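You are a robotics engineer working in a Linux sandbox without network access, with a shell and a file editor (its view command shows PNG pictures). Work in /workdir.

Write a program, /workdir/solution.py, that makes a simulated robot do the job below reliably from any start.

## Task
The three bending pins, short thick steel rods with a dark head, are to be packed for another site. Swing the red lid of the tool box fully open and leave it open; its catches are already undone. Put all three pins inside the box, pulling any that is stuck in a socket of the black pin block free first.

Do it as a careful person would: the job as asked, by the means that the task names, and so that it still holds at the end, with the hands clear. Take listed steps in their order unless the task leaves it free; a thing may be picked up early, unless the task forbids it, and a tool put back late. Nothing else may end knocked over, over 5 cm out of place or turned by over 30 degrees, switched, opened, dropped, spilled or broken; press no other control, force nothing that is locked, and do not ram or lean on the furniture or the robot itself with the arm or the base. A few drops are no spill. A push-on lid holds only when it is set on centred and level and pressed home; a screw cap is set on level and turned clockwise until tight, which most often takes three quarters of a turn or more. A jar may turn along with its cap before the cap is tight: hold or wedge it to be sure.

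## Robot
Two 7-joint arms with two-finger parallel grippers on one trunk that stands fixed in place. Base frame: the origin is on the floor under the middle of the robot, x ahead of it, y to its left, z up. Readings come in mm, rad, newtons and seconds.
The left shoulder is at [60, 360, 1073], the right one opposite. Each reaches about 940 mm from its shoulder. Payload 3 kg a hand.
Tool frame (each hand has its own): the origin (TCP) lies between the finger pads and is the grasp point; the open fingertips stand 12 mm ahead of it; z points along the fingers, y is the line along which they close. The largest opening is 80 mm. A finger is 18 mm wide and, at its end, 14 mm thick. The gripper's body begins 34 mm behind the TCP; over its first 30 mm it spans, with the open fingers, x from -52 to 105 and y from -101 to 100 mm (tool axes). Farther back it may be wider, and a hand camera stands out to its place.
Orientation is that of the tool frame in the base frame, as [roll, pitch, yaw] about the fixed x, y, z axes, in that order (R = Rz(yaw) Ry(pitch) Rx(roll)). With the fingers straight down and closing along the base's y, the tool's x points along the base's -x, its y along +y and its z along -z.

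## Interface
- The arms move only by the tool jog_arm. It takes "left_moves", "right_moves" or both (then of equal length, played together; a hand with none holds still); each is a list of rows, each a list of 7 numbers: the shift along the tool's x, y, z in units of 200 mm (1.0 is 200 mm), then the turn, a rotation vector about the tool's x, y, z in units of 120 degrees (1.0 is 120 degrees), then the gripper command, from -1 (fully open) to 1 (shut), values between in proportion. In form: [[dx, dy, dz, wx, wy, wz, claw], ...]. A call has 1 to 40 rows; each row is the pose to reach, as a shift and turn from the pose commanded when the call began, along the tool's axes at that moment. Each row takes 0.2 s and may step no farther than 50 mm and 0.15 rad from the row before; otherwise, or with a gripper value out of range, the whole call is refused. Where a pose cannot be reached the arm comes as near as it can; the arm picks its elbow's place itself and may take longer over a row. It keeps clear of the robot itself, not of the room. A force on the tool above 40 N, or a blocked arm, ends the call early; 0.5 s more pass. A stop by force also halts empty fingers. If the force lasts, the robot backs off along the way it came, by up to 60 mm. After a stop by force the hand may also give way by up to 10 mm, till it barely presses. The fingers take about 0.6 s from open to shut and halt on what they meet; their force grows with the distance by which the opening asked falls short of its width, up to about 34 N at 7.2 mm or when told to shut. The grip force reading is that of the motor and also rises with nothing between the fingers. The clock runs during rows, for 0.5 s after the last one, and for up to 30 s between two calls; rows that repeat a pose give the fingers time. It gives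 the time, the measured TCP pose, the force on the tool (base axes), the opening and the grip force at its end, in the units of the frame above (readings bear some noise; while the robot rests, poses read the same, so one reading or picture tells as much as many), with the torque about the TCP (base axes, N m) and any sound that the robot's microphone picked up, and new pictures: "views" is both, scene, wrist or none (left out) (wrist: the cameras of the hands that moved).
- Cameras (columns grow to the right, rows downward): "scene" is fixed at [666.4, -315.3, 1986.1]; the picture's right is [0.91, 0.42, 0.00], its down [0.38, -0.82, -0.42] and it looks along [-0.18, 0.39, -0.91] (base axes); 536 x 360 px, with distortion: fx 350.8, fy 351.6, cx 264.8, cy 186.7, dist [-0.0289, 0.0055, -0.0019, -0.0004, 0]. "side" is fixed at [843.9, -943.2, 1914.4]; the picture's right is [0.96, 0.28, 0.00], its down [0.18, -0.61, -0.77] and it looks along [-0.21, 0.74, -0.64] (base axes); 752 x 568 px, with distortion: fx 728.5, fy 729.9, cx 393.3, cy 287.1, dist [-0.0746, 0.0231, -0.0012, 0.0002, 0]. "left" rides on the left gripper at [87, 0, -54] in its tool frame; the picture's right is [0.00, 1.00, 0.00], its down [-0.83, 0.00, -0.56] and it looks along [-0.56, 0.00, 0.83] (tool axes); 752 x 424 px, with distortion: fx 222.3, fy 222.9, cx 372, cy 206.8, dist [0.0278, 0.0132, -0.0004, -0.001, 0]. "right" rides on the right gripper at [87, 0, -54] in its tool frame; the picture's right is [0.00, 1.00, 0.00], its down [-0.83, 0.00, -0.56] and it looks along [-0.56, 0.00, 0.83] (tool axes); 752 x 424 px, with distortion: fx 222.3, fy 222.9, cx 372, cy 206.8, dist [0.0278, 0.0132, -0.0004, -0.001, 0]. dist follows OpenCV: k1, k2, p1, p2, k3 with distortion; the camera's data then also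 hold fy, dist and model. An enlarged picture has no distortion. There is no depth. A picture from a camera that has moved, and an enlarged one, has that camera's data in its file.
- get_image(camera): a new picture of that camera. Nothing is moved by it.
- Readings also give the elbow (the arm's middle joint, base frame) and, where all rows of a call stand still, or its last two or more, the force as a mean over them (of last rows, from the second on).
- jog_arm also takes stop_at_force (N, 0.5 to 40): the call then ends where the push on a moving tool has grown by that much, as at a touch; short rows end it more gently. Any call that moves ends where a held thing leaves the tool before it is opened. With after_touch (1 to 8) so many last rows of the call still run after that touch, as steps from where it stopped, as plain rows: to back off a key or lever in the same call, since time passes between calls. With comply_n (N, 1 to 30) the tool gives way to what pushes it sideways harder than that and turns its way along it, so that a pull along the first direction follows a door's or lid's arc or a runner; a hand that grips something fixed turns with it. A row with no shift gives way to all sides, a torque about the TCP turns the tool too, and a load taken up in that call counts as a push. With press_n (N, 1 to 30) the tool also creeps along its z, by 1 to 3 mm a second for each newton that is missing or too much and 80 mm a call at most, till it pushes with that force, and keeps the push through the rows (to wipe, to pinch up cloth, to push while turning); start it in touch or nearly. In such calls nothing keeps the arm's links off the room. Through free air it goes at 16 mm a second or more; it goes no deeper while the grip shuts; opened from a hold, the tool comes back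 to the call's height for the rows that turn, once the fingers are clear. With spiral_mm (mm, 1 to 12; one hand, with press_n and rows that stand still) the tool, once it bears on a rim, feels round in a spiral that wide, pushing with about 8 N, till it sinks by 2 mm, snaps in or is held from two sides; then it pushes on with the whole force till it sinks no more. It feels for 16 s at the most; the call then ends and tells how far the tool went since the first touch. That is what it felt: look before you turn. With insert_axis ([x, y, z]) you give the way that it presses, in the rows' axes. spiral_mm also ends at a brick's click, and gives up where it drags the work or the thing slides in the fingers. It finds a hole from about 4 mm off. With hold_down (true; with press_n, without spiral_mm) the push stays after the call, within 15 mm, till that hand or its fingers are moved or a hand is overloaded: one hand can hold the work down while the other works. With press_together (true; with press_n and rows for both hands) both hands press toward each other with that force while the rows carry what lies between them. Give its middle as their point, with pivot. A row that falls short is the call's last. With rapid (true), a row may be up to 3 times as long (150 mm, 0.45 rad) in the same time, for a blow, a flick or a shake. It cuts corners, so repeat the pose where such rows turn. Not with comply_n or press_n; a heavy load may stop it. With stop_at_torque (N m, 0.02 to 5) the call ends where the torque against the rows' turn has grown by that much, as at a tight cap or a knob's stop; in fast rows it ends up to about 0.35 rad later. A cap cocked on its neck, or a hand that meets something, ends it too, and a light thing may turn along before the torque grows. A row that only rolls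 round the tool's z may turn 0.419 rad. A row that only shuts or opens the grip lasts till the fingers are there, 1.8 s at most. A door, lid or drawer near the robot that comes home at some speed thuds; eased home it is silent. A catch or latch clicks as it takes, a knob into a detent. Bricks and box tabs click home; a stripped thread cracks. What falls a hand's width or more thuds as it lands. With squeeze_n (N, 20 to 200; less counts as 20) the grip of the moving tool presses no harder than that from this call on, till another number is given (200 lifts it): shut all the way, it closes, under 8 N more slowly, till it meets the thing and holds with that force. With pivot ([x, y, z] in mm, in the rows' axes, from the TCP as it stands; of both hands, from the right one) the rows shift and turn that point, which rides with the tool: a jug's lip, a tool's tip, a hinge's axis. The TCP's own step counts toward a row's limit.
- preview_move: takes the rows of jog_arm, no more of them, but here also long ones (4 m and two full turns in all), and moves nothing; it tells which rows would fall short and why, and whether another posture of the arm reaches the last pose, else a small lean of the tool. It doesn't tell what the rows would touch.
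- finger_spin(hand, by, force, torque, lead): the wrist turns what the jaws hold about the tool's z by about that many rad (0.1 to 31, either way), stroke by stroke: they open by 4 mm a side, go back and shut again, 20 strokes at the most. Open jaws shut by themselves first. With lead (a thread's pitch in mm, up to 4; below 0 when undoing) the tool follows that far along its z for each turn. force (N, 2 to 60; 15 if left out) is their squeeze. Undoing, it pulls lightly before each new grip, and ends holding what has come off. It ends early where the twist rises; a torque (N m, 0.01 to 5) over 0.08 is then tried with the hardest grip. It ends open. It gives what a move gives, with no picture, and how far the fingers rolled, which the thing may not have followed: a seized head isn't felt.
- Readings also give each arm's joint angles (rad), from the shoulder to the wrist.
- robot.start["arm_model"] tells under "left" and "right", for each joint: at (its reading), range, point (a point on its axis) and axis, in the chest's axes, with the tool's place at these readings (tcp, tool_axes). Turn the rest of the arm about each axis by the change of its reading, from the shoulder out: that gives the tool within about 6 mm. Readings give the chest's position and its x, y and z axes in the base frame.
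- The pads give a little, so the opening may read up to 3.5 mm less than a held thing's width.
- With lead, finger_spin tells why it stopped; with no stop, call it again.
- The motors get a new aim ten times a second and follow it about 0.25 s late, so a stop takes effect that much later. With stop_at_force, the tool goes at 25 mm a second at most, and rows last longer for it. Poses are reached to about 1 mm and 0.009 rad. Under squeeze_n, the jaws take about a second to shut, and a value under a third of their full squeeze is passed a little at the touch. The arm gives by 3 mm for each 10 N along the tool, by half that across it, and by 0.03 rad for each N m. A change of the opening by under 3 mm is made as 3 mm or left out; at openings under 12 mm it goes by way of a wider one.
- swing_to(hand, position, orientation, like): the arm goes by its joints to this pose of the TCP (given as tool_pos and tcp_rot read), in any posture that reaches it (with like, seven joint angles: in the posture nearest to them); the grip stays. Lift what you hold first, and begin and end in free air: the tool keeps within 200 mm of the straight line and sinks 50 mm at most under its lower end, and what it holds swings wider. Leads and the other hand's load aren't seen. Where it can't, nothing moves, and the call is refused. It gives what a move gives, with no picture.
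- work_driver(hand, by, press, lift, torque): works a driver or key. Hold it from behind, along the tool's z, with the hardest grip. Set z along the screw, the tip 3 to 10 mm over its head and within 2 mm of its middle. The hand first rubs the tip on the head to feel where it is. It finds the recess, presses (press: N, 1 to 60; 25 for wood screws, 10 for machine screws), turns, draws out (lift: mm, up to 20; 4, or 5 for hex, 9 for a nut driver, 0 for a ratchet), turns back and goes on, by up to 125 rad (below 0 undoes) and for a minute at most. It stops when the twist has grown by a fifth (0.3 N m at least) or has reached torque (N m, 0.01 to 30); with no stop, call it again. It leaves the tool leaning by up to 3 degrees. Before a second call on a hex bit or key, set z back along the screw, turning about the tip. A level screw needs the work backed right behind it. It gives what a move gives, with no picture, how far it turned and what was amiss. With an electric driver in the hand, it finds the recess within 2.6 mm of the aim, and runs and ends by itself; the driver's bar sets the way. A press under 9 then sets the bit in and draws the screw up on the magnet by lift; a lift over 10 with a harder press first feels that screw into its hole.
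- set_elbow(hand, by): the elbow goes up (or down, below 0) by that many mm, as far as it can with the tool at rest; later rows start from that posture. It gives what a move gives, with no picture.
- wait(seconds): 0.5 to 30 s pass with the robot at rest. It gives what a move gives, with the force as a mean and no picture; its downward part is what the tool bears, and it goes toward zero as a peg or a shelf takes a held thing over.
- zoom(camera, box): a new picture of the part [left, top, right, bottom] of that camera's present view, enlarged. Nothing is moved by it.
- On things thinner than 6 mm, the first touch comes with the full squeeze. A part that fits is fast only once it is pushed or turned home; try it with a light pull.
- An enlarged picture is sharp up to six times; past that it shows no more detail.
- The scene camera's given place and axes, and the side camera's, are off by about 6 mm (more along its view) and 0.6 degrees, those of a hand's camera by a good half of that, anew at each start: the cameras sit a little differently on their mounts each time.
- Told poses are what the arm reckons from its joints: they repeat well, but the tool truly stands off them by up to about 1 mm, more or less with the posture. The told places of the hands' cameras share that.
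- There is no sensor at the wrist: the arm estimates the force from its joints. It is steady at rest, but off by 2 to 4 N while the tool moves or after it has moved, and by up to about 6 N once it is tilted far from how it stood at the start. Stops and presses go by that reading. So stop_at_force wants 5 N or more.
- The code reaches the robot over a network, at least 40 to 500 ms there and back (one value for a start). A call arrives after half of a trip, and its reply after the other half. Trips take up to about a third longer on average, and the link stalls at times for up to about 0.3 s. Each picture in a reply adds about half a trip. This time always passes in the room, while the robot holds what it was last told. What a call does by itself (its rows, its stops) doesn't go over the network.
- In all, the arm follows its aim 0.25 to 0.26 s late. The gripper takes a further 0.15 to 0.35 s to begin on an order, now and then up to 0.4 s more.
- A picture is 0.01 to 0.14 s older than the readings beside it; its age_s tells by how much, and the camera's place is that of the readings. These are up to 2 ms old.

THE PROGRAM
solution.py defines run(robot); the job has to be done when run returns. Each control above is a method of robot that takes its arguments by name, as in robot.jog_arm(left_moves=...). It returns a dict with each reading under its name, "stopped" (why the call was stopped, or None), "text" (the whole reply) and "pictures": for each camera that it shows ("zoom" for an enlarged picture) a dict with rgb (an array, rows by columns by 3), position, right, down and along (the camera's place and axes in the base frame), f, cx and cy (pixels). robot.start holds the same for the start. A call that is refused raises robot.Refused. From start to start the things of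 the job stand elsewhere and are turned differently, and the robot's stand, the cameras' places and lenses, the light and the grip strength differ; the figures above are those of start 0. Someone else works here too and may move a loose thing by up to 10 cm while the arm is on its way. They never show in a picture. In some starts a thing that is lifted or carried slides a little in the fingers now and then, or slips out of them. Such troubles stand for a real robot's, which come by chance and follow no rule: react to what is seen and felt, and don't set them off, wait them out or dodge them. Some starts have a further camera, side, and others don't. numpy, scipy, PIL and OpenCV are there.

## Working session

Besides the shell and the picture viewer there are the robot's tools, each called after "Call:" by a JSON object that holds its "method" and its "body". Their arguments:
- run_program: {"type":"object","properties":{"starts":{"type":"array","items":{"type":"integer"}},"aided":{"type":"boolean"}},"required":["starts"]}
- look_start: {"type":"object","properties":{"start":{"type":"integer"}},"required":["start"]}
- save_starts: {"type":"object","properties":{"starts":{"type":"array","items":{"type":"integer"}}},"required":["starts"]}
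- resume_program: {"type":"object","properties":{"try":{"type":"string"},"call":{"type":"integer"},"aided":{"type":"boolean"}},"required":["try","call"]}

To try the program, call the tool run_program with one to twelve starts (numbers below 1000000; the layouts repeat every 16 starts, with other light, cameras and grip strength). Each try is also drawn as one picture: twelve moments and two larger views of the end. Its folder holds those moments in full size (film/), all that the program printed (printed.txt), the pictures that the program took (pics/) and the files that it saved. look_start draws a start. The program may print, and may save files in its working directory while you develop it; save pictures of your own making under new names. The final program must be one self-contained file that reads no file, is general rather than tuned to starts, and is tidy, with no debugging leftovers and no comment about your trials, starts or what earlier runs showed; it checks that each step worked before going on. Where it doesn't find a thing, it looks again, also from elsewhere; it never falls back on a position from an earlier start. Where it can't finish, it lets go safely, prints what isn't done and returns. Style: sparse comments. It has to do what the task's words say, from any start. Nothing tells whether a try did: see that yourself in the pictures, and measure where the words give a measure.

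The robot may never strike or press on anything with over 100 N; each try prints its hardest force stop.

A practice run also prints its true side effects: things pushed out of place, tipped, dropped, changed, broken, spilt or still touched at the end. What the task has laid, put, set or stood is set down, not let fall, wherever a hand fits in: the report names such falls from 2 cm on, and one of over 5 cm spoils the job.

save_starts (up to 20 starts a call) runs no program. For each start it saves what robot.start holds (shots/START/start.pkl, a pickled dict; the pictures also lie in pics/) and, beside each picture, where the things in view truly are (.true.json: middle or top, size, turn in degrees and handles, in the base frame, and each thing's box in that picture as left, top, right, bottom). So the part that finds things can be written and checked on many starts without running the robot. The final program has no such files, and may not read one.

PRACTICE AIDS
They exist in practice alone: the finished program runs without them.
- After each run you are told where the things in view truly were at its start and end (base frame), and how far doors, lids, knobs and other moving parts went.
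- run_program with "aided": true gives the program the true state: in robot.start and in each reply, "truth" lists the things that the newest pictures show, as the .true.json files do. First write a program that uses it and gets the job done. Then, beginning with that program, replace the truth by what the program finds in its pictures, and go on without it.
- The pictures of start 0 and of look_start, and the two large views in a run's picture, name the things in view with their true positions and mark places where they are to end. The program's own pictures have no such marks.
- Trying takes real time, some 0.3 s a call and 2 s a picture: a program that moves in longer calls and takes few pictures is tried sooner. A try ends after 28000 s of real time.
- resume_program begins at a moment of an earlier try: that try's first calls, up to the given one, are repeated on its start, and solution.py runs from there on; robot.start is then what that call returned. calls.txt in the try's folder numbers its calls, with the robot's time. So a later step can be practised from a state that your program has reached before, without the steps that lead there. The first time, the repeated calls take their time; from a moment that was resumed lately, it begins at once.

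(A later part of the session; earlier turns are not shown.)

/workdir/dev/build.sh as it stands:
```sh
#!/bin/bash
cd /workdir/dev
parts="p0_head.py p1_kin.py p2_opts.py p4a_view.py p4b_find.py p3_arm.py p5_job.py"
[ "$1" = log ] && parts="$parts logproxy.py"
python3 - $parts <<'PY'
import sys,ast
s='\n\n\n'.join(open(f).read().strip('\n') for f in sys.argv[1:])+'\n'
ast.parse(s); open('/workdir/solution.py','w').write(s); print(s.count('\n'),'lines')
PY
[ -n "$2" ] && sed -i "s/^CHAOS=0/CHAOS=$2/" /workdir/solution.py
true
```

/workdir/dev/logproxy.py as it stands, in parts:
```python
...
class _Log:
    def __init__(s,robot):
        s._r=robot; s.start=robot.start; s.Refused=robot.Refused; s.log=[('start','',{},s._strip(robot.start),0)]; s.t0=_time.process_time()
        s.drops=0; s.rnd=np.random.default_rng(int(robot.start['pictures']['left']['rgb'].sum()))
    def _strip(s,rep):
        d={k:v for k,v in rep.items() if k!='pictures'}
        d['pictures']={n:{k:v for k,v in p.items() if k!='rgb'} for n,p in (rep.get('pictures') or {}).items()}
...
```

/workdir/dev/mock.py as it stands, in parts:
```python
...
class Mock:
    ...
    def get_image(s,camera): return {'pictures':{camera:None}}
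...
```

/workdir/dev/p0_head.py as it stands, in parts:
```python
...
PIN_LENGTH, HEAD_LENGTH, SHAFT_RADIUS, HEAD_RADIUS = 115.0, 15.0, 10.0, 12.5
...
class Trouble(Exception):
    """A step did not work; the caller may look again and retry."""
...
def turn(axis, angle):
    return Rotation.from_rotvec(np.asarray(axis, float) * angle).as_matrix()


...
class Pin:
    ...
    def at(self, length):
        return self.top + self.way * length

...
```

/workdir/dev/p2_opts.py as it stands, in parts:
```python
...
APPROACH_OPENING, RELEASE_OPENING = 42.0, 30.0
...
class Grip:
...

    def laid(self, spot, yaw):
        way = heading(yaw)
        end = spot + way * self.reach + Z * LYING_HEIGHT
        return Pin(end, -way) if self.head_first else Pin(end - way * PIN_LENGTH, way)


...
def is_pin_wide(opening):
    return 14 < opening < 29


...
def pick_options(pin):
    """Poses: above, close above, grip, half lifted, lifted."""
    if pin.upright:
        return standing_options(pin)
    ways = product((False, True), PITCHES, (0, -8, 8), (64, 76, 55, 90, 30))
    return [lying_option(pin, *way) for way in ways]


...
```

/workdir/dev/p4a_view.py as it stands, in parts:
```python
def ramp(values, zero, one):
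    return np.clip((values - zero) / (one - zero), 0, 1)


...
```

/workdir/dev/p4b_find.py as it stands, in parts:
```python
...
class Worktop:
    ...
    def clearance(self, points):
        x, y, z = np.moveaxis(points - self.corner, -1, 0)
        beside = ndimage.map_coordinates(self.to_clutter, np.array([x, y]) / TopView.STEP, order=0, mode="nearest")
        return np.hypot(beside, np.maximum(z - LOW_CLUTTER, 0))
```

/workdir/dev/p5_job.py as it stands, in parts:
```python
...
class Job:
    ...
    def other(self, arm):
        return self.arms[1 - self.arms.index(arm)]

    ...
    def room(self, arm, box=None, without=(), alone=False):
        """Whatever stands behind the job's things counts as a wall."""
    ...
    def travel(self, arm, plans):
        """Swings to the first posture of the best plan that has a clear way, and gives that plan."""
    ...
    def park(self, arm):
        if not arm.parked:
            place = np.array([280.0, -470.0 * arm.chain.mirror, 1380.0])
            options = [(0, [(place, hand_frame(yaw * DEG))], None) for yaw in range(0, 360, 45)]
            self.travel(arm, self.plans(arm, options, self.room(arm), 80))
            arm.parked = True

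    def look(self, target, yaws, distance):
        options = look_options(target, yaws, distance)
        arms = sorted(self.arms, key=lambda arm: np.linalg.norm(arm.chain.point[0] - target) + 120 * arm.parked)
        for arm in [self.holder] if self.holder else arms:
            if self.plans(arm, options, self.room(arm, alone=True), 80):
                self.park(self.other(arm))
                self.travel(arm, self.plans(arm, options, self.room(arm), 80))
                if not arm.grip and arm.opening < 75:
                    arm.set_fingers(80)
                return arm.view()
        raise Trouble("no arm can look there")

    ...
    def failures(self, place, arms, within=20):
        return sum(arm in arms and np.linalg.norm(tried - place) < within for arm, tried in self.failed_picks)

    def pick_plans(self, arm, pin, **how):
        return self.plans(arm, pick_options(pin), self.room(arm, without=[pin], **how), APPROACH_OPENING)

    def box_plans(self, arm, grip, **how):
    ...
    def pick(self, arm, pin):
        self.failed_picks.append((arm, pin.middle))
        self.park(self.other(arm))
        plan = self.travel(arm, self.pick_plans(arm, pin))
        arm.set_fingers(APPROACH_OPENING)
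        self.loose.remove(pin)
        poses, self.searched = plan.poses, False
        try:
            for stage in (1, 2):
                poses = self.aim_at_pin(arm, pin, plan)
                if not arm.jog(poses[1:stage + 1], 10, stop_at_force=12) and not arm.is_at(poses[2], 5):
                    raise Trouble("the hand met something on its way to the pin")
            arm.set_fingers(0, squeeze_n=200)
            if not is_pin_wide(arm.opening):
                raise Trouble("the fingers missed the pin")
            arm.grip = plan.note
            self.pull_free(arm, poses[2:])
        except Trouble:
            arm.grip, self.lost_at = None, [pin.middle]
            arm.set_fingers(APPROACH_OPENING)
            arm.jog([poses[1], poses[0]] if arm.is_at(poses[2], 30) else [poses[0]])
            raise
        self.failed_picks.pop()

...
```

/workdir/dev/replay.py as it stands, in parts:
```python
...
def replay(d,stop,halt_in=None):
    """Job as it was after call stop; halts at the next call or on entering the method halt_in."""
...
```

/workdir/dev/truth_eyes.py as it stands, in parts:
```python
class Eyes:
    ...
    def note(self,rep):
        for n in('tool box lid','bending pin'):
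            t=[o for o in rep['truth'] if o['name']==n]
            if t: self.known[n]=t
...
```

```bash
cd /workdir/dev; cat replay.py common.py events.py showlog.py | head -120; ls ../runs | tail -30; cat ../runs/020_start1133/printed.txt | head -30
```

```text
import pickle,glob,os,cv2,sys,numpy as np,time
np.set_printoptions(precision=2,suppress=True,linewidth=170)
class Halt(BaseException): pass
class Replay:
    class Refused(Exception): pass
    def __init__(s,d,stop):
        d='/workdir/runs/'+d; s.L=pickle.load(open(d+'/log.pkl','rb'))['log']; s.stop=stop; s.i=0
        files=[f for f in sorted(glob.glob(d+'/pics/*.png')) if not os.path.basename(f).startswith('000_')]
        for i,(name,st,kw,rep,cpu) in enumerate(s.L):
            for cam,p in rep.get('pictures',{}).items():
                f=f'{d}/pics/000_{cam}.png' if i==0 else files.pop(0)
                if i<=stop: p['rgb']=cv2.imread(f)[:,:,::-1].copy()
        s.start=s.L[0][3]
    def __getattr__(s,name):
        def g(**kw):
            s.i+=1
            if s.i>s.stop: raise Halt
            n,st,k,rep,cpu=s.L[s.i]; assert n==name,(s.i,n,name)
            if 'refused' in rep: raise s.Refused(rep['refused'])
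            return rep
        return g
def replay(d,stop,halt_in=None):
    """Job as it was after call stop; halts at the next call or on entering the method halt_in."""
    import types
    m=types.ModuleType('sol'); sys.modules['sol']=m; G=m.__dict__
    exec(open(f'/workdir/runs/{d}/solution.py').read(),G)
    R=Replay(d,stop); job=G['Job'](R)
    if halt_in:
        f=getattr(G['Job'],halt_in)
        def h(self,*a,**k):
            if R.i>=stop: raise Halt
            return f(self,*a,**k)
        setattr(G['Job'],halt_in,h)
    try: job.do()
    except Halt: pass
    if halt_in: setattr(G['Job'],halt_in,f)
    return job,G
import sys,time; sys.path.insert(0,'/workdir/dev')
from data import *
from mont import mont
import os
exec(''.join(open(f'/workdir/dev/{f}.py').read() for f in ['p0_head','p4a_view','p4b_find'] if os.path.exists(f'/workdir/dev/{f}.py')))
def views_of(D,pred=lambda e:True):
    cams={}; out=[]
    for e in D:
        if e['cam'] in('left','right'):
            c=cams.setdefault(e['cam'],None) or HandCamera(e['pic']); cams[e['cam']]=c
            if pred(e) or len(c.mounts)<3:
                e['view']=c.view(e['pic'],e['pose'],e['opening']); e['camera']=c
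                if pred(e): out.append(e)
    return out
def tbox(e):
    o,yaw,lid=true_box(e); return Box(o,yaw,LID_OPEN if lid>1.5 else 0.)
def tpins(e):
    return [(np.array(o['centre'],float),o['tilt'],o['yaw']) for o in e.get('pins',e['truth']) if o['name']=='bending pin']
def draw(e,things,scale=2,crop=None):
    im=cv2.resize(e['pic']['rgb'][:,:,::-1],None,fx=scale,fy=scale,interpolation=cv2.INTER_CUBIC); v=e['view']
    for t in things:
        for nm,(a,b) in t.edges(v):
            uv,seen=v.project(a)
            for u in ((uv+.5)*scale-.5)[seen]: cv2.circle(im,tuple(np.round(u).astype(int)),1,(0,255,0),-1)
    if crop is not None:
        u=((v.project(crop[0][None])[0][0]+.5)*scale).astype(int); w,h=crop[1:]
        im=np.pad(im,((h,h),(w,w),(0,0))); u=np.clip(u,0,[752*scale-1,424*scale-1]); im=im[u[1]+h//2:u[1]+h//2+h,u[0]+w//2:u[0]+w//2+w].copy()
    cv2.putText(im,f"{e['run'][-6:]} {e['i']}{e['cam'][0]}",(5,18),0,.55,(0,255,255),1)
    return im

import textwrap; exec(textwrap.dedent(open('/workdir/dev/onlevel.txt').read())); View.on_level=on_level
Box.holds=lambda s,p: bool(s.covers(p)) and p[2]<s.origin[2]+RIM
def wrap(a): return (a/DEG+180)%360-180
import pickle,sys,numpy as np,glob
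np.set_printoptions(precision=0,suppress=True,linewidth=200)
for d in sys.argv[1:]:
  for d in sorted(glob.glob('/workdir/runs/'+d)):
    L=pickle.load(open(d+'/log.pkl','rb'))['log']; print(d.split('/')[-1],'cpu',int(sum(x[4] for x in L)),'max',int(max(x[4] for x in L)))
    prev=L[0][3]; pins=None; line=''
    for i,(name,st,kw,rep,cpu) in enumerate(L):
        h=kw.get('hand') or kw.get('camera') or ('left' if 'left_moves' in kw else 'right')
        tag='/'.join(x for x in st.split('/') if x not in('do','jog','swing','g','view','attempt','next_step'))
        if 'refused' in rep: print('  ',i,tag,'REFUSED',rep['refused'][:150]); continue
        if h+'_opening' in rep:
            lost=14<prev[h+'_opening']<29 and rep[h+'_opening']<10
            if lost or rep.get('stopped'): print('  ',i,h[0],tag,'LOST' if lost else '',np.array(prev[h+'_tool_pos']),'->',np.array(rep[h+'_tool_pos']),np.array(rep[h+'_ft_force']),str(rep.get('stopped'))[:70])
            if name=='swing_to':
                dq=np.abs(np.array(kw['like'])-rep[h+'_joint angles']).max()
                if dq>0.4: print('  ',i,h[0],tag,'dq',round(dq,2))
            snd=[x for x in rep.get('text','').split('\n') if 'heard' in x.lower() or 'sound' in x.lower() or 'thud' in x]
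            if snd: print('  ',i,h[0],tag,snd)
            prev=rep
        if name=='get_image' and 'truth' in rep and ('aim_at' not in st):
            P=sorted(tuple(int(v) for v in o['centre']) for o in rep['truth'] if o['name']=='bending pin')
            if len(P)==3 and P!=pins: print('  ',i,h[0],tag.split('/')[0],P); pins=P
import pickle,sys,numpy as np,glob
np.set_printoptions(precision=1,suppress=True,linewidth=200)
d=sys.argv[1]; L=pickle.load(open(glob.glob(f'/workdir/runs/{d}/**/log.pkl',recursive=True)[0],'rb'))
a=int(sys.argv[2]) if len(sys.argv)>2 else 0; b=int(sys.argv[3]) if len(sys.argv)>3 else 9999
for i,(name,st,kw,rep,cpu) in enumerate(L['log']):
    if not a<=i<=b: continue
    h=kw.get('hand') or kw.get('camera') or ('left' if 'left_moves' in kw else 'right')
    s=f"{i} {rep.get('clock','')} {name[:4]} {h[0]} {'/'.join(x for x in st.split('/') if x not in('do','jog','swing','g','view'))} cpu{cpu:.1f}"
    if 'refused' in rep: print(s,'REFUSED',rep['refused']); continue
    if h+'_tool_pos' in rep and name not in('get_image','zoom'):
        s+=f" p{np.round(rep[h+'_tool_pos']).astype(int)} F{np.round(rep[h+'_ft_force']).astype(int)} op{rep[h+'_opening']}"
        if name=='swing_to': s+=f" dq{np.abs(np.array(kw['like'])-rep[h+'_joint angles']).max():.2f}"
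        else: s+=f" n{len(kw.get(h+'_moves',[]))}"
    if rep.get('stopped'): s+=' STOP '+str(rep['stopped'])
    s+=' '.join(x for x in rep.get('text','').split('\n') if 'heard' in x.lower())
    if name in('get_image','zoom') and 'truth' in rep: s+=' '+str([[int(v) for v in o['centre']] for o in rep['truth'] if o['name']=='bending pin'])
    print(s)
for n in L['notes']:
    if a<=n[0]<=b: print(*n)
018_start1057
018_start1058
018_start1085
018_start15
018_start239
018_start8
019_start1104
019_start1105
019_start1106
019_start1107
019_start1108
019_start1109
019_start1110
019_start1112
019_start1114
019_start1117
019_start1118
019_start1119
020_start1120
020_start1122
020_start1123
020_start1125
020_start1126
020_start1127
020_start1128
020_start1130
020_start1131
020_start1132
020_start1133
020_start1134
Trouble: the pin is not where it was
Trouble: the pin slipped out of the fingers
Trouble: the pin slipped out of the fingers
Trouble: the pin slipped out of the fingers
Trouble: the pin slipped out of the fingers
Trouble: the hand met something on its way to the pin
Trouble: the hand met something on its way to the pin
Trouble: the pin slipped out of the fingers
Trouble: the pin is not where it was
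Trouble: the hand met something on its way to the pin
Trouble: the pin is not where it was
Trouble: the hand met something on its way to the pin
Trouble: the pin is not where it was
Trouble: the pin is not where it was
Not done: only 2 of the 3 pins are in the box
```

```bash
cd /workdir/dev; python3 events.py 020_start1133 | cut -c1-200; python3 showlog.py 020_start1133 | grep -n "pick" | cut -c1-170 | tail -70
```

```text
020_start1133 cpu 286 max 8
   4 l take_stock [(620, -267, 910), (798, -180, 965), (798, -80, 965)]
   44 r find_pins [(664, -295, 911), (798, -180, 965), (798, -80, 965)]
   59 r pick/pull_free LOST [ 664. -303.  914.] -> [ 665. -302.  941.] [-1. -2.  0.] stopped in row 6 (right hand): the held thing left the tool; the comma
   67 l take_stock [(663, -295, 910), (798, -180, 965), (798, -80, 965)]
   90 r lay [(554, 132, 1112), (663, -295, 910), (798, -80, 965)]
   94 r lay [(549, 136, 915), (663, -295, 910), (798, -80, 965)]
   115 r lay [(549, 136, 915), (550, -240, 911), (663, -295, 910)]
   123 r pick/pull_free LOST [ 558. -245.  915.] -> [ 558. -244.  964.] [-1. -1.  1.] stopped in row 10 (right hand): the held thing left the tool; the comm
   130 l take_stock [(549, -255, 911), (549, 136, 915), (663, -295, 910)]
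   153 l pick/pull_free LOST [ 542. -252.  917.] -> [ 542. -252.  960.] [ 0. -1. -0.] stopped in row 9 (left hand): the held thing left the tool; the comman
   160 l take_stock [(549, 136, 915), (558, -230, 911), (663, -295, 910)]
   189 l lay [(549, 136, 915), (615, 122, 1100), (663, -295, 910)]
   193 l lay [(549, 136, 915), (614, 122, 915), (663, -295, 910)]
   214 r lay [(549, 136, 915), (609, -179, 910), (614, 122, 915)]
   232 l lay/travel LOST [ 594. -189.  967.] -> [ 562. -177. 1204.] [-2.  1.  4.] stopped (left hand): the held thing left the tool; the commanded pose 
   232 l lay/travel ['heard: thud']
   237 l take_stock [(527, -332, 911), (549, 136, 915), (614, 122, 915)]
   259 l pick  [ 509. -339.  966.] -> [ 509. -340.  952.] [0. 2. 4.] stopped in row 5 (left hand): the force on the tool changed by as much
   282 l pick  [ 520. -335.  967.] -> [ 520. -336.  954.] [2. 0. 2.] stopped in row 4 (left hand): the force on the tool changed by as much
   330 r pick/pull_free LOST [ 536. -333.  923.] -> [ 534. -331.  968.] [ 2. -0.  0.] None
   337 l take_stock [(516, -322, 911), (549, 136, 915), (614, 122, 915)]
   423 r pick  [ 522. -320.  964.] -> [ 524. -320.  924.] [1. 0. 3.] stopped in row 6 (right hand): the force on the tool changed by as muc
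   511 r pick  [ 522. -321.  963.] -> [ 524. -320.  924.] [-1. -1.  2.] stopped in row 6 (right hand): the force on the tool changed by as muc
   605 r lay [(549, 136, 915), (605, -175, 911), (614, 122, 915)]
329:328 717.8 jog_ r attempt/next_step/pick cpu0.2 p[ 535 -332  920] F[-1 -2  5] op42.0 n6
330:329 724.3 jog_ r attempt/next_step/pick/set_fingers cpu0.0 p[ 536 -333  923] F[ 2 -6 10] op23.1 n5
331:330 727.0 jog_ r attempt/next_step/pick/pull_free cpu0.0 p[ 534 -331  968] F[2 0 0] op2.2 n10
332:331 729.2 jog_ r attempt/next_step/pick/set_fingers cpu0.0 p[ 534 -331  968] F[2 0 1] op42.2 n5
333:332 730.7 jog_ r attempt/next_step/pick cpu0.0 p[ 534 -331 1028] F[ 2 -1 -1] op42.2 n3
372:371 823.3 swin l attempt/next_step/pick/travel cpu5.7 p[ 565  231 1294] F[-1  0  1] op80.1 dq0.11
373:372 825.2 swin l attempt/next_step/pick/travel cpu0.0 p[ 521  -32 1322] F[0 1 1] op80.1 dq0.01
374:373 827.4 swin l attempt/next_step/pick/travel cpu0.0 p[ 535 -154 1261] F[1 0 1] op80.1 dq0.02
375:374 828.8 swin l attempt/next_step/pick/travel cpu0.0 p[ 514 -270 1177] F[0 1 1] op80.1 dq0.08
376:375 830.2 swin l attempt/next_step/pick/travel cpu0.0 p[ 509 -324 1031] F[-2  0  0] op80.1 dq0.01
377:376 832.4 jog_ l attempt/next_step/pick/set_fingers cpu0.0 p[ 509 -324 1031] F[-2  1  1] op42.0 n5
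378:377  get_ l attempt/next_step/pick/aim_at_pin cpu0.0 [[549, 136, 915], [614, 122, 915], [516, -322, 911]]
379:378 834.9 jog_ l attempt/next_step/pick/set_fingers cpu0.3 p[ 509 -324 1031] F[-2  1  1] op42.0 n5
380:379 835.8 jog_ l attempt/next_step/pick cpu0.0 p[ 509 -324 1031] F[-2  1  1] op42.0 n1
417:416 921.8 swin l attempt/next_step/pick/park/travel cpu5.7 p[ 280  469 1380] F[2 1 0] op80.1 dq0.01
418:417 924.2 swin r attempt/next_step/pick/travel cpu0.5 p[ 460 -417 1225] F[ 0 -1 -2] op80.1 dq0.03
419:418 926.0 swin r attempt/next_step/pick/travel cpu0.0 p[ 522 -320 1028] F[ 1 -1  0] op80.1 dq0.03
420:419 928.2 jog_ r attempt/next_step/pick/set_fingers cpu0.0 p[ 522 -320 1028] F[ 1 -2  0] op42.0 n5
421:420  get_ r attempt/next_step/pick/aim_at_pin cpu0.0 [[549, 136, 915], [614, 122, 915], [516, -322, 911]]
422:421 932.1 jog_ r attempt/next_step/pick cpu0.2 p[ 522 -320  964] F[ 1 -1  2] op42.0 n7
423:422  get_ r attempt/next_step/pick/aim_at_pin cpu0.0 [[549, 136, 915], [614, 122, 915], [516, -322, 911]]
424:423 935.7 jog_ r attempt/next_step/pick cpu0.2 p[ 524 -320  924] F[1 0 3] op42.0 n6 STOP stopped in row 6 (right hand): the force on the tool changed by as much as wa
425:424 937.4 jog_ r attempt/next_step/pick/set_fingers cpu0.0 p[ 524 -320  924] F[1 0 3] op42.0 n5
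426:425 939.1 jog_ r attempt/next_step/pick cpu0.0 p[ 524 -321 1029] F[ 1 -2  0] op42.0 n5
459:458 1012.4 swin l attempt/next_step/pick/travel cpu5.6 p[ 493  354 1305] F[0 2 0] op80.1 dq0.01
460:459 1015.0 swin l attempt/next_step/pick/travel cpu0.0 p[ 602   83 1303] F[-1  0  0] op80.1 dq0.12
461:460 1016.9 swin l attempt/next_step/pick/travel cpu0.0 p[ 487 -258 1230] F[0 0 2] op80.1 dq0.04
462:461 1019.1 swin l attempt/next_step/pick/travel cpu0.0 p[ 509 -324 1031] F[0 1 0] op80.1 dq0.02
463:462 1021.2 jog_ l attempt/next_step/pick/set_fingers cpu0.0 p[ 509 -324 1031] F[0 1 0] op42.0 n5
464:463  get_ l attempt/next_step/pick/aim_at_pin cpu0.0 [[549, 136, 915], [614, 122, 915], [516, -322, 911]]
465:464 1023.6 jog_ l attempt/next_step/pick/set_fingers cpu0.3 p[ 509 -324 1031] F[0 1 0] op42.0 n5
466:465 1024.5 jog_ l attempt/next_step/pick cpu0.0 p[ 509 -324 1031] F[0 1 0] op42.0 n1
505:504 1111.9 swin l attempt/next_step/pick/park/travel cpu5.6 p[ 280  470 1380] F[-1  1  2] op80.1 dq0.00
506:505 1114.9 swin r attempt/next_step/pick/travel cpu0.6 p[ 460 -416 1226] F[ 0 -1  0] op80.1 dq0.02
507:506 1116.6 swin r attempt/next_step/pick/travel cpu0.0 p[ 521 -321 1029] F[ 1 -2  0] op80.1 dq0.05
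508:507 1119.5 jog_ r attempt/next_step/pick/set_fingers cpu0.0 p[ 522 -321 1029] F[ 1 -2 -1] op42.0 n5
509:508  get_ r attempt/next_step/pick/aim_at_pin cpu0.0 [[549, 136, 915], [614, 122, 915], [516, -322, 911]]
510:509 1123.4 jog_ r attempt/next_step/pick cpu0.2 p[ 522 -321  963] F[ 1 -1  0] op42.0 n7
511:510  get_ r attempt/next_step/pick/aim_at_pin cpu0.0 [[549, 136, 915], [614, 122, 915], [516, -322, 911]]
512:511 1127.1 jog_ r attempt/next_step/pick cpu0.2 p[ 524 -320  924] F[-1 -1  2] op42.0 n6 STOP stopped in row 6 (right hand): the force on the tool changed by as much a
513:512 1128.8 jog_ r attempt/next_step/pick/set_fingers cpu0.0 p[ 524 -320  924] F[-1 -1  2] op42.0 n5
514:513 1130.5 jog_ r attempt/next_step/pick cpu0.0 p[ 525 -322 1029] F[-1 -1 -1] op42.0 n5
544:543 1203.2 swin l attempt/next_step/pick/travel cpu5.2 p[ 563  305 1300] F[0 1 2] op80.1 dq0.02
545:544 1204.8 swin l attempt/next_step/pick/travel cpu0.0 p[ 582  118 1339] F[0 2 0] op80.1 dq0.21
546:545 1206.6 swin l attempt/next_step/pick/travel cpu0.0 p[ 516  -74 1362] F[0 2 1] op80.1 dq0.00
547:546 1208.4 swin l attempt/next_step/pick/travel cpu0.0 p[ 514 -224 1285] F[2 1 0] op80.1 dq0.05
548:547 1209.9 swin l attempt/next_step/pick/travel cpu0.0 p[ 509 -324 1033] F[1 2 2] op80.1 dq0.02
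549:548 1213.0 jog_ l attempt/next_step/pick/set_fingers cpu0.0 p[ 509 -325 1031] F[0 2 2] op42.0 n5
550:549  get_ l attempt/next_step/pick/aim_at_pin cpu0.0 [[549, 136, 915], [614, 122, 915], [516, -322, 911]]
551:550 1216.9 jog_ l attempt/next_step/pick cpu0.3 p[ 510 -324  967] F[0 1 3] op42.0 n7
552:551  get_ l attempt/next_step/pick/aim_at_pin cpu0.0 [[549, 136, 915], [614, 122, 915], [516, -322, 911]]
553:552 1219.2 jog_ l attempt/next_step/pick/set_fingers cpu0.2 p[ 509 -324  966] F[0 1 3] op42.0 n5
554:553 1220.6 jog_ l attempt/next_step/pick cpu0.0 p[ 510 -324 1031] F[1 0 1] op42.0 n3
590:589 1305.0 swin l attempt/next_step/pick/park/travel cpu5.2 p[ 280  470 1380] F[ 0 -1  0] op80.1 dq0.01
591:590 1308.0 swin r attempt/next_step/pick/travel cpu0.6 p[ 461 -418 1225] F[ 0 -1 -1] op80.1 dq0.01
592:591 1309.7 swin r attempt/next_step/pick/travel cpu0.0 p[ 521 -320 1029] F[0 0 0] op80.1 dq0.04
593:592 1312.0 jog_ r attempt/next_step/pick/set_fingers cpu0.0 p[ 521 -320 1029] F[0 0 0] op42.0 n5
594:593  get_ r attempt/next_step/pick/aim_at_pin cpu0.0 [[549, 136, 915], [614, 122, 915], [516, -322, 911]]
595:594 1315.9 jog_ r attempt/next_step/pick cpu0.2 p[ 522 -321  964] F[ 0 -2  1] op42.0 n7
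596:595  get_ r attempt/next_step/pick/aim_at_pin cpu0.0 [[549, 136, 915], [614, 122, 915], [516, -322, 911]]
597:596 1319.3 jog_ r attempt/next_step/pick cpu0.2 p[ 523 -320  923] F[-3 -1 10] op42.0 n6
598:597 1325.8 jog_ r attempt/next_step/pick/set_fingers cpu0.0 p[ 526 -321  923] F[ 3 -3  9] op23.3 n5
599:598 1328.6 jog_ r attempt/next_step/pick/pull_free cpu0.0 p[ 524 -321  967] F[ 2 -2 -6] op23.1 n10
607:606 1348.8 swin r attempt/next_step/pick/travel cpu2.3 p[ 619 -185 1176] F[ 0 -2  1] op33.7 dq0.04
608:607 1350.3 swin r attempt/next_step/pick/travel cpu0.0 p[ 614 -176 1177] F[ 1 -2  1] op33.7 dq0.01
609:608 1351.8 swin r attempt/next_step/pick/travel cpu0.0 p[ 616 -176 1027] F[ 2 -2  1] op33.7 dq0.04
610:609 1353.9 jog_ r attempt/next_step/pick/set_fingers cpu0.0 p[ 615 -177 1026] F[ 2 -2  1] op41.6 n5
611:610  get_ r attempt/next_step/pick/aim_at_pin cpu0.0 [[549, 136, 915], [614, 122, 915], [605, -175, 911]]
612:611 1356.3 jog_ r attempt/next_step/pick/set_fingers cpu0.2 p[ 615 -177 1026] F[ 2 -2  1] op41.6 n5
613:612 1357.3 jog_ r attempt/next_step/pick cpu0.0 p[ 615 -177 1026] F[ 2 -2  1] op41.6 n1
```

```bash
cd /workdir/dev; python3 - <<'E'
import re
def sub(f,a,b):
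    s=open(f).read(); assert s.count(a)==1,(f,a,s.count(a)); open(f,'w').write(s.replace(a,b))
sub('p2_opts.py','''    def laid(self, spot, yaw):''','''    def fits(self, opening):
        width = 2 * (HEAD_RADIUS + 1 if self.reach > PIN_LENGTH - HEAD_LENGTH else SHAFT_RADIUS)
        return width - 4 < opening < width + 1.5

    def laid(self, spot, yaw):''')
sub('p5_job.py','''        return self.plans(arm, pick_options(pin), self.room(arm, without=[pin], **how), APPROACH_OPENING)
''','''        """Grips with the fingers clear of the clutter come first; after a failure, others get their turn."""
        variety, options = 15 * self.failures(pin.middle, [arm]), []
        for cost, poses, grip in pick_options(pin):
            place, frame = poses[2]
            gap = self.worktop.clearance(place + np.outer([-1, 1], frame[:, 1]) * (APPROACH_OPENING / 2 + 7)).min()
            options.append((cost + 40 * ramp(gap, 30, 0) + variety * self.rng.random(), poses, grip))
        return self.plans(arm, options, self.room(arm, without=[pin], **how), APPROACH_OPENING)
''')
sub('p5_job.py','''        self.failed_picks.append((arm, pin.middle))
        self.park(self.other(arm))
        plan = self.travel(arm, self.pick_plans(arm, pin))
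''','''        self.park(self.other(arm))
        plans = self.pick_plans(arm, pin)
        self.failed_picks.append((arm, pin.middle))
        plan = self.travel(arm, plans)
''')
sub('p5_job.py','10, stop_at_force=12) and not','10, stop_at_force=9) and not')
sub('p5_job.py','''            if not is_pin_wide(arm.opening):
                raise Trouble("the fingers missed the pin")''','''            if not plan.note.fits(arm.opening):
                raise Trouble("the fingers did not close on the pin alone")''')
E
cat > t_p1.py <<'E'
from replay import *
import sys
job,G=replay('020_start1133',int(sys.argv[1]),'pick')
print(job.loose)
src=''.join(open(f'/workdir/dev/{f}.py').read()+'\n' for f in ['p2_opts','p5_job'])
exec(src,G); job.__class__=G['Job']
pin=job.loose[0]; dish=np.array([578,-410,900])
for t in range(0,116,19): print(t,pin.at(t),np.linalg.norm((pin.at(t)-dish)[:2]).round(),job.worktop.clearance(pin.at(t)[None]))
for arm in job.arms:
    for p in job.pick_plans(arm,pin,alone=True)[:3]:
        pl,fr=p.poses[2]; f=pl+np.outer([-1,1],fr[:,1])*28
        print(arm.side,round(p.score),p.note,job.worktop.clearance(f),np.linalg.norm((f-dish)[:,:2],axis=1))
E
python3 t_p1.py 250 2>&1 | tail -16; ls ../runs/020_start1133/pics | sed -n 50,64p
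```

```text
Trouble: the pin slipped out of the fingers
Trouble: the pin slipped out of the fingers
[Pin(top=array([ 580.16, -314.36,  911.  ]), way=array([-0.94, -0.34,  0.  ]))]
0 [ 580.16 -314.36  911.  ] 96.0 [21.21]
19 [ 562.3  -320.86  911.  ] 91.0 [21.21]
38 [ 544.45 -327.36  911.  ] 89.0 [24.19]
57 [ 526.6  -333.86  911.  ] 92.0 [25.81]
76 [ 508.75 -340.36  911.  ] 98.0 [33.94]
95 [ 490.89 -346.86  911.  ] 108.0 [41.68]
114 [ 473.04 -353.36  911.  ] 119.0 [53.67]
right -2 Grip(slope=0.0, reach=90, depth=np.float64(7.754275358501133), head_first=True) [63.64 16.16] [129.26  82.6 ]
right -2 Grip(slope=0.0, reach=90, depth=np.float64(7.754275358501133), head_first=True) [63.64 16.16] [129.26  82.6 ]
right -2 Grip(slope=0.0, reach=90, depth=np.float64(7.754275358501133), head_first=True) [63.64 16.16] [129.26  82.6 ]
left -20 Grip(slope=0.5235987755982988, reach=76, depth=np.float64(10.618432491980414), head_first=True) [57.31  9.49] [123.93  73.97]
left -20 Grip(slope=0.5235987755982988, reach=76, depth=np.float64(10.618432491980414), head_first=True) [57.31  9.49] [123.93  73.97]
left -21 Grip(slope=0.5235987755982988, reach=76, depth=np.float64(10.618432491980414), head_first=True) [57.31  9.49] [123.93  73.97]
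130_right.png
133_right.json
133_right.png
146_right.json
146_right.png
149_right.json
149_right.png
152_right.json
152_right.png
163_left.json
163_left.png
170_right.json
170_right.png
173_right.json
173_right.png
```

```bash
cd /workdir/dev; sed -n 228,240p ../runs/020_start1133/calls.txt | cut -c1-150; python3 - <<'E'
s=open('logproxy.py').read()
s=s.replace("""    def __init__(s,robot):
        s._r=robot;""","""    def __init__(s,robot):
        if len(robot.start.get('pictures') or {})<3:
            print('resumed',[k for k in robot.start if 'arm' in k or 'chest' in k])
            robot.start['pictures']={c:robot.get_image(camera=c)['pictures'][c] for c in('left','right')}
        s._r=robot;""")
open('logproxy.py','w').write(s)
E
./build.sh log
```

```text
228 500.7 s get_image
229 503.7 s jog_arm
230 505.9 s jog_arm
231 508.6 s jog_arm
232 512.6 s swing_to
233 514.5 s swing_to
234 515.9 s swing_to
235 518.2 s swing_to
236 520.6 s jog_arm
237 520.9 s get_image
238 523.0 s swing_to
239 524.7 s swing_to
240 528.0 s swing_to
1615 lines
```

Call:
{"method": "resume_program", "body": {"try": "020_start1133", "call": 236, "aided": true}}

```text
start 1133: the program ran to its end; ended at 1756 s after 592 calls; force stops 0; side effects: none; picture: runs/021_start1133/film.png
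truly, at the start (base frame, mm): tool box lid middle [621.0, 146.0, 1067.0], turned to -0.0 degrees (shut 0.0, open 105.0); bending pin middle [798.0, -180.0, 965.0], turned 0.0 degrees; tool box middle [621.0, 145.0, 963.0], turned -177.0 degrees; bending pin middle [798.0, -80.0, 965.0], turned 0.0 degrees; bending pin middle [620.0, -267.0, 910.0], turned 0.0 degrees; right tool box catch middle [503.0, 271.0, 986.0], turned to 90.0 degrees (shut 0.0, open 90.0)
truly, at the end (base frame, mm): tool box lid middle [627.0, -34.0, 1118.0], turned to 105.0 degrees (shut 0.0, open 105.0); bending pin middle [549.0, 136.0, 915.0], turned 23.0 degrees; tool box middle [619.0, 144.0, 963.0], turned -177.0 degrees; bending pin middle [614.0, 122.0, 915.0], turned -179.0 degrees; bending pin middle [531.0, -332.0, 910.0], turned -59.0 degrees; vice screw bar middle [383.0, 510.0, 946.0], turned to -0.0 degrees (shut 0.0, open 200.0); vice jaw middle [458.0, 510.0, 970.0], slid to -0.0 (shut 0.0, open 80.0)
truly, parts that move: tool box lid turns from 0 (shut) to 105 (open) degrees: -0 at the start, -0 to 105 on the way, 105 at the end; right tool box catch turns from 0 (shut) to 90 (open) degrees: 90 at the start, 90 to 90 on the way, 90 at the end; left tool box catch turns from 0 (shut) to 90 (open) degrees: 90 at the start, 90 to 90 on the way, 90 at the end; vice jaw slides from 0 (shut) to 80 (open) mm: -0 at the start, -0 to -0 on the way, -0 at the end; vice screw bar turns from 0 (shut) to 200 (open) degrees: -0 at the start, -0 to -0 on the way, -0 at the end; anti-spatter spray bottle trigger turns from 0 (shut) to 20 (open) degrees: -0 at the start, -0 to -0 on the way, -0 at the end; parts scale tare button slides from 0 (shut) to 2 (open) mm: -0 at the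 start, -0 to -0 on the way, -0 at the end
resumed ['chest position', 'chest axes', 'arm_model']
Trouble: the hand met something on its way to the pin
Trouble: the hand met something on its way to the pin
Trouble: the hand met something on its way to the pin
Trouble: the hand met something on its way to the pin
Trouble: the hand met something on its way to the pin
Trouble: the hand met something on its way to the pin
Trouble: the hand met something on its way to the pin
Trouble: the hand met something on its way to the pin
Trouble: the hand met something on its way to the pin
Trouble: the fingers did not close on the pin alone
Trouble: the hand met something on its way to the pin
Trouble: the hand met something on its way to the pin
Trouble: the pin slipped out of the fingers
Not done: only 2 of the 3 pins are in the box
```

```bash
cd /workdir/dev; python3 events.py 021_start1133 | cut -c1-170;  python3 showlog.py 021_start1133 | grep -n "next_step/pick " | cut -c1-130 | head -40; ls ../runs/021_start1133/pics | grep png | head -20 | tr '\n' ' '
```

```text
021_start1133 cpu 252 max 6
   3 l take_stock [(527, -332, 911), (549, 136, 915), (614, 122, 915)]
   57 l pick  [ 496. -344.  967.] -> [ 496. -345.  950.] [-0.  2.  2.] stopped in row 5 (left hand): the force on the tool changed by as much
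   76 r pick  [ 495. -344.  964.] -> [ 496. -345.  949.] [1. 0. 2.] stopped in row 4 (right hand): the force on the tool changed by as muc
   123 l pick  [ 496. -344.  966.] -> [ 497. -345.  949.] [-1.  1.  4.] stopped in row 5 (left hand): the force on the tool changed by as much
   168 r pick  [ 533. -332.  959.] -> [ 534. -332.  954.] [-1.  0.  0.] stopped in row 3 (right hand): the force on the tool changed by as muc
   208 r pick  [ 532. -331.  960.] -> [ 534. -331.  954.] [ 0. -2. -0.] stopped in row 3 (right hand): the force on the tool changed by as muc
   251 l pick  [ 509. -339.  967.] -> [ 510. -340.  953.] [2. 2. 3.] stopped in row 4 (left hand): the force on the tool changed by as much
   296 l pick  [ 520. -334.  967.] -> [ 520. -336.  954.] [0. 2. 4.] stopped in row 4 (left hand): the force on the tool changed by as much
   341 r pick  [ 524. -335.  963.] -> [ 527. -334.  952.] [ 1. -1.  2.] stopped in row 4 (right hand): the force on the tool changed by as muc
   380 l pick  [ 496. -343.  968.] -> [ 496. -345.  950.] [-1.  0.  4.] stopped in row 5 (left hand): the force on the tool changed by as much
   431 r find_pins [(529, -331, 911), (549, 136, 915), (614, 122, 915)]
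   466 r pick  [ 526. -334.  961.] -> [ 528. -334.  929.] [ 0.  0. -0.] stopped in row 6 (right hand): the force on the tool changed by as muc
   505 r pick  [ 545. -325.  964.] -> [ 546. -325.  924.] [-0. -1.  2.] stopped in row 6 (right hand): the force on the tool changed by as muc
   546 r pick  [ 535. -329.  965.] -> [ 536. -330.  925.] [ 0. -2.  1.] stopped in row 6 (right hand): the force on the tool changed by as muc
   548 r pick/pull_free LOST [ 536. -330.  927.] -> [ 536. -329.  970.] [-0. -1. -4.] None
   556 l take_stock [(531, -332, 910), (549, 136, 915), (614, 122, 915)]
56:55 631.2 jog_ l attempt/next_step/pick cpu0.2 p[ 496 -344  967] F[0 1 2] op42.0 n7
58:57 633.9 jog_ l attempt/next_step/pick cpu0.2 p[ 496 -345  950] F[0 2 2] op41.8 n6 STOP stopped in row 5 (left hand): the force
60:59 637.2 jog_ l attempt/next_step/pick cpu0.0 p[ 497 -343 1030] F[0 1 1] op42.0 n4
75:74 665.2 jog_ r attempt/next_step/pick cpu0.2 p[ 495 -344  964] F[1 0 0] op41.8 n7
77:76 667.8 jog_ r attempt/next_step/pick cpu0.2 p[ 496 -345  949] F[1 0 2] op41.8 n6 STOP stopped in row 4 (right hand): the forc
79:78 671.2 jog_ r attempt/next_step/pick cpu0.0 p[ 497 -346 1028] F[ 1 -1  0] op41.8 n4
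122:121 762.0 jog_ l attempt/next_step/pick cpu0.2 p[ 496 -344  966] F[0 0 1] op42.0 n7
124:123 764.7 jog_ l attempt/next_step/pick cpu0.2 p[ 497 -345  949] F[-1  1  4] op42.0 n6 STOP stopped in row 5 (left hand): the 
126:125 768.0 jog_ l attempt/next_step/pick cpu0.0 p[ 496 -344 1030] F[ 1 -1  0] op42.0 n4
167:166 855.3 jog_ r attempt/next_step/pick cpu0.2 p[ 533 -332  959] F[0 1 0] op41.8 n7
169:168 857.3 jog_ r attempt/next_step/pick cpu0.2 p[ 534 -332  954] F[-1  0  0] op41.8 n6 STOP stopped in row 3 (right hand): the
171:170 861.1 jog_ r attempt/next_step/pick cpu0.0 p[ 535 -331 1024] F[0 0 1] op41.8 n3
207:206 937.7 jog_ r attempt/next_step/pick cpu0.2 p[ 532 -331  960] F[ 0 -1  1] op41.8 n7
209:208 939.8 jog_ r attempt/next_step/pick cpu0.1 p[ 534 -331  954] F[ 0 -2  0] op41.8 n6 STOP stopped in row 3 (right hand): the
211:210 942.9 jog_ r attempt/next_step/pick cpu0.0 p[ 534 -332 1024] F[ 1 -2 -2] op41.8 n3
250:249 1027.5 jog_ l attempt/next_step/pick cpu0.2 p[ 509 -339  967] F[1 0 2] op42.0 n7
252:251 1030.2 jog_ l attempt/next_step/pick cpu0.2 p[ 510 -340  953] F[2 2 3] op42.0 n6 STOP stopped in row 4 (left hand): the fo
254:253 1033.5 jog_ l attempt/next_step/pick cpu0.0 p[ 510 -339 1031] F[1 0 0] op42.0 n4
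295:294 1122.2 jog_ l attempt/next_step/pick cpu0.2 p[ 520 -334  967] F[-1  1  2] op42.0 n7
297:296 1124.7 jog_ l attempt/next_step/pick cpu0.2 p[ 520 -336  954] F[0 2 4] op42.0 n6 STOP stopped in row 4 (left hand): the fo
299:298 1128.0 jog_ l attempt/next_step/pick cpu0.0 p[ 522 -335 1031] F[0 1 0] op42.0 n4
340:339 1216.1 jog_ r attempt/next_step/pick cpu0.2 p[ 524 -335  963] F[ 0 -3  1] op41.8 n7
342:341 1218.4 jog_ r attempt/next_step/pick cpu0.2 p[ 527 -334  952] F[ 1 -1  2] op41.8 n6 STOP stopped in row 4 (right hand): th
344:343 1221.7 jog_ r attempt/next_step/pick cpu0.0 p[ 526 -335 1029] F[ 1 -1  0] op41.8 n4
379:378 1299.4 jog_ l attempt/next_step/pick cpu0.2 p[ 496 -343  968] F[0 0 3] op42.0 n7
381:380 1302.2 jog_ l attempt/next_step/pick cpu0.2 p[ 496 -345  950] F[-1  0  4] op42.0 n6 STOP stopped in row 5 (left hand): the
383:382 1305.4 jog_ l attempt/next_step/pick cpu0.0 p[ 496 -344 1030] F[0 2 0] op42.0 n4
424:423 1398.8 jog_ r attempt/next_step/pick cpu0.2 p[ 532 -331  966] F[ 0 -2  0] op41.8 n7
426:425 1402.1 jog_ r attempt/next_step/pick cpu0.2 p[ 533 -332  922] F[ 1 -3  5] op42.0 n6
429:428 1413.4 jog_ r attempt/next_step/pick cpu0.0 p[ 532 -331 1030] F[3 0 0] op42.5 n5
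465:464 1488.2 jog_ r attempt/next_step/pick cpu0.2 p[ 526 -334  961] F[ 2 -2  0] op42.0 n7
467:466 1491.4 jog_ r attempt/next_step/pick cpu0.2 p[ 528 -334  929] F[0 0 0] op42.0 n6 STOP stopped in row 6 (right hand): the f
469:468 1494.8 jog_ r attempt/next_step/pick cpu0.0 p[ 527 -334 1026] F[ 2 -1  0] op42.0 n5
504:503 1571.4 jog_ r attempt/next_step/pick cpu0.2 p[ 545 -325  964] F[1 0 1] op42.0 n7
506:505 1575.1 jog_ r attempt/next_step/pick cpu0.2 p[ 546 -325  924] F[ 0 -1  2] op42.0 n6 STOP stopped in row 6 (right hand): th
508:507 1578.6 jog_ r attempt/next_step/pick cpu0.0 p[ 546 -324 1028] F[ 1  0 -1] op42.0 n5
545:544 1656.3 jog_ r attempt/next_step/pick cpu0.2 p[ 535 -329  965] F[ 1 -1  0] op42.0 n7
547:546 1660.0 jog_ r attempt/next_step/pick cpu0.2 p[ 536 -330  925] F[ 0 -2  1] op42.0 n6 STOP stopped in row 6 (right hand): th
551:550 1672.5 jog_ r attempt/next_step/pick cpu0.0 p[ 536 -330 1030] F[ 1 -3  0] op41.8 n3
281_left.png 282_right.png 286_left.png 292_right.png 297_left.png 303_right.png 306_right.png 309_right.png 313_right.png 320_left.png 323_left.png 327_right.png 330_right.png 340_left.png 342_left.png 352_right.png 356_right.png 360_right.png 362_right.png 371_right.png 
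```

```bash
cd /workdir/dev; cat t_wt2.py | head -30; python3 - <<'E'
import cv2,glob,numpy as np
fs=sorted(glob.glob('../runs/021_start1133/pics/*.png'))
print([f.split('/')[-1] for f in fs[:14]])
a=[cv2.imread(f'../runs/021_start1133/pics/{n}.png') for n in ('292_right','297_left','309_right','313_right')]
cv2.imwrite('../view/a.png',np.vstack([np.hstack(a[:2]),np.hstack(a[2:])]))
E
```

```text
exec(open('/workdir/dev/common.py').read())
ims=[]
for run in sys.argv[1:]:
    D=load_run(run); E=views_of(D,lambda e:e['i']<14)
    ov=[e['view'] for e in E if e['i']==0 or 'take_stock' in e['tag']]; sv=[e for e in E if 'look_over' in e['tag']][:2]; box=tbox(sv[0]); sv=[e['view'] for e in sv]
    block=spot_block(sv,box); st=standing_pins(sv,box,block); ly=lying_pins(sv,box.screens()+block.solids(),BENCH_MIDDLE+Z*911,BENCH_HALF)
    W=Worktop(ov+sv,box,st+ly+[block])
    top=TopView(ov+sv,BENCH_MIDDLE+Z*900,BENCH_HALF,box.screens())
    mx=np.max([v.sample('wood',top.points)[0]*(w>0) for v,w in zip(top.views,top.weights)],0)
    im=np.dstack([255*mx,255*top.layer('wood'),255*(W.to_clutter>0)]).astype(np.uint8)[::-1,::-1]
    im=cv2.resize(im,None,fx=3,fy=3,interpolation=cv2.INTER_NEAREST)
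    d=[o for e in D for o in e['truth'] if 'dish' in o['name']][0]; c=d['centre']; print(d['size'],c)
    cv2.circle(im,(int(750-c[1]+1),int(1050-c[0]+1)),int(d['size'][0]/2),(0,200,0),1)
    k=block.origin; u,v=int(750-k[1]),int(1050-k[0]); ims.append(im[v-90:v+370,u-120:u+480])
cv2.imwrite('/tmp/f.png',np.vstack([np.hstack(ims[k:k+2]) for k in range(0,len(ims),2)]))
['281_left.png', '282_right.png', '286_left.png', '292_right.png', '297_left.png', '303_right.png', '306_right.png', '309_right.png', '313_right.png', '320_left.png', '323_left.png', '327_right.png', '330_right.png', '340_left.png']
```

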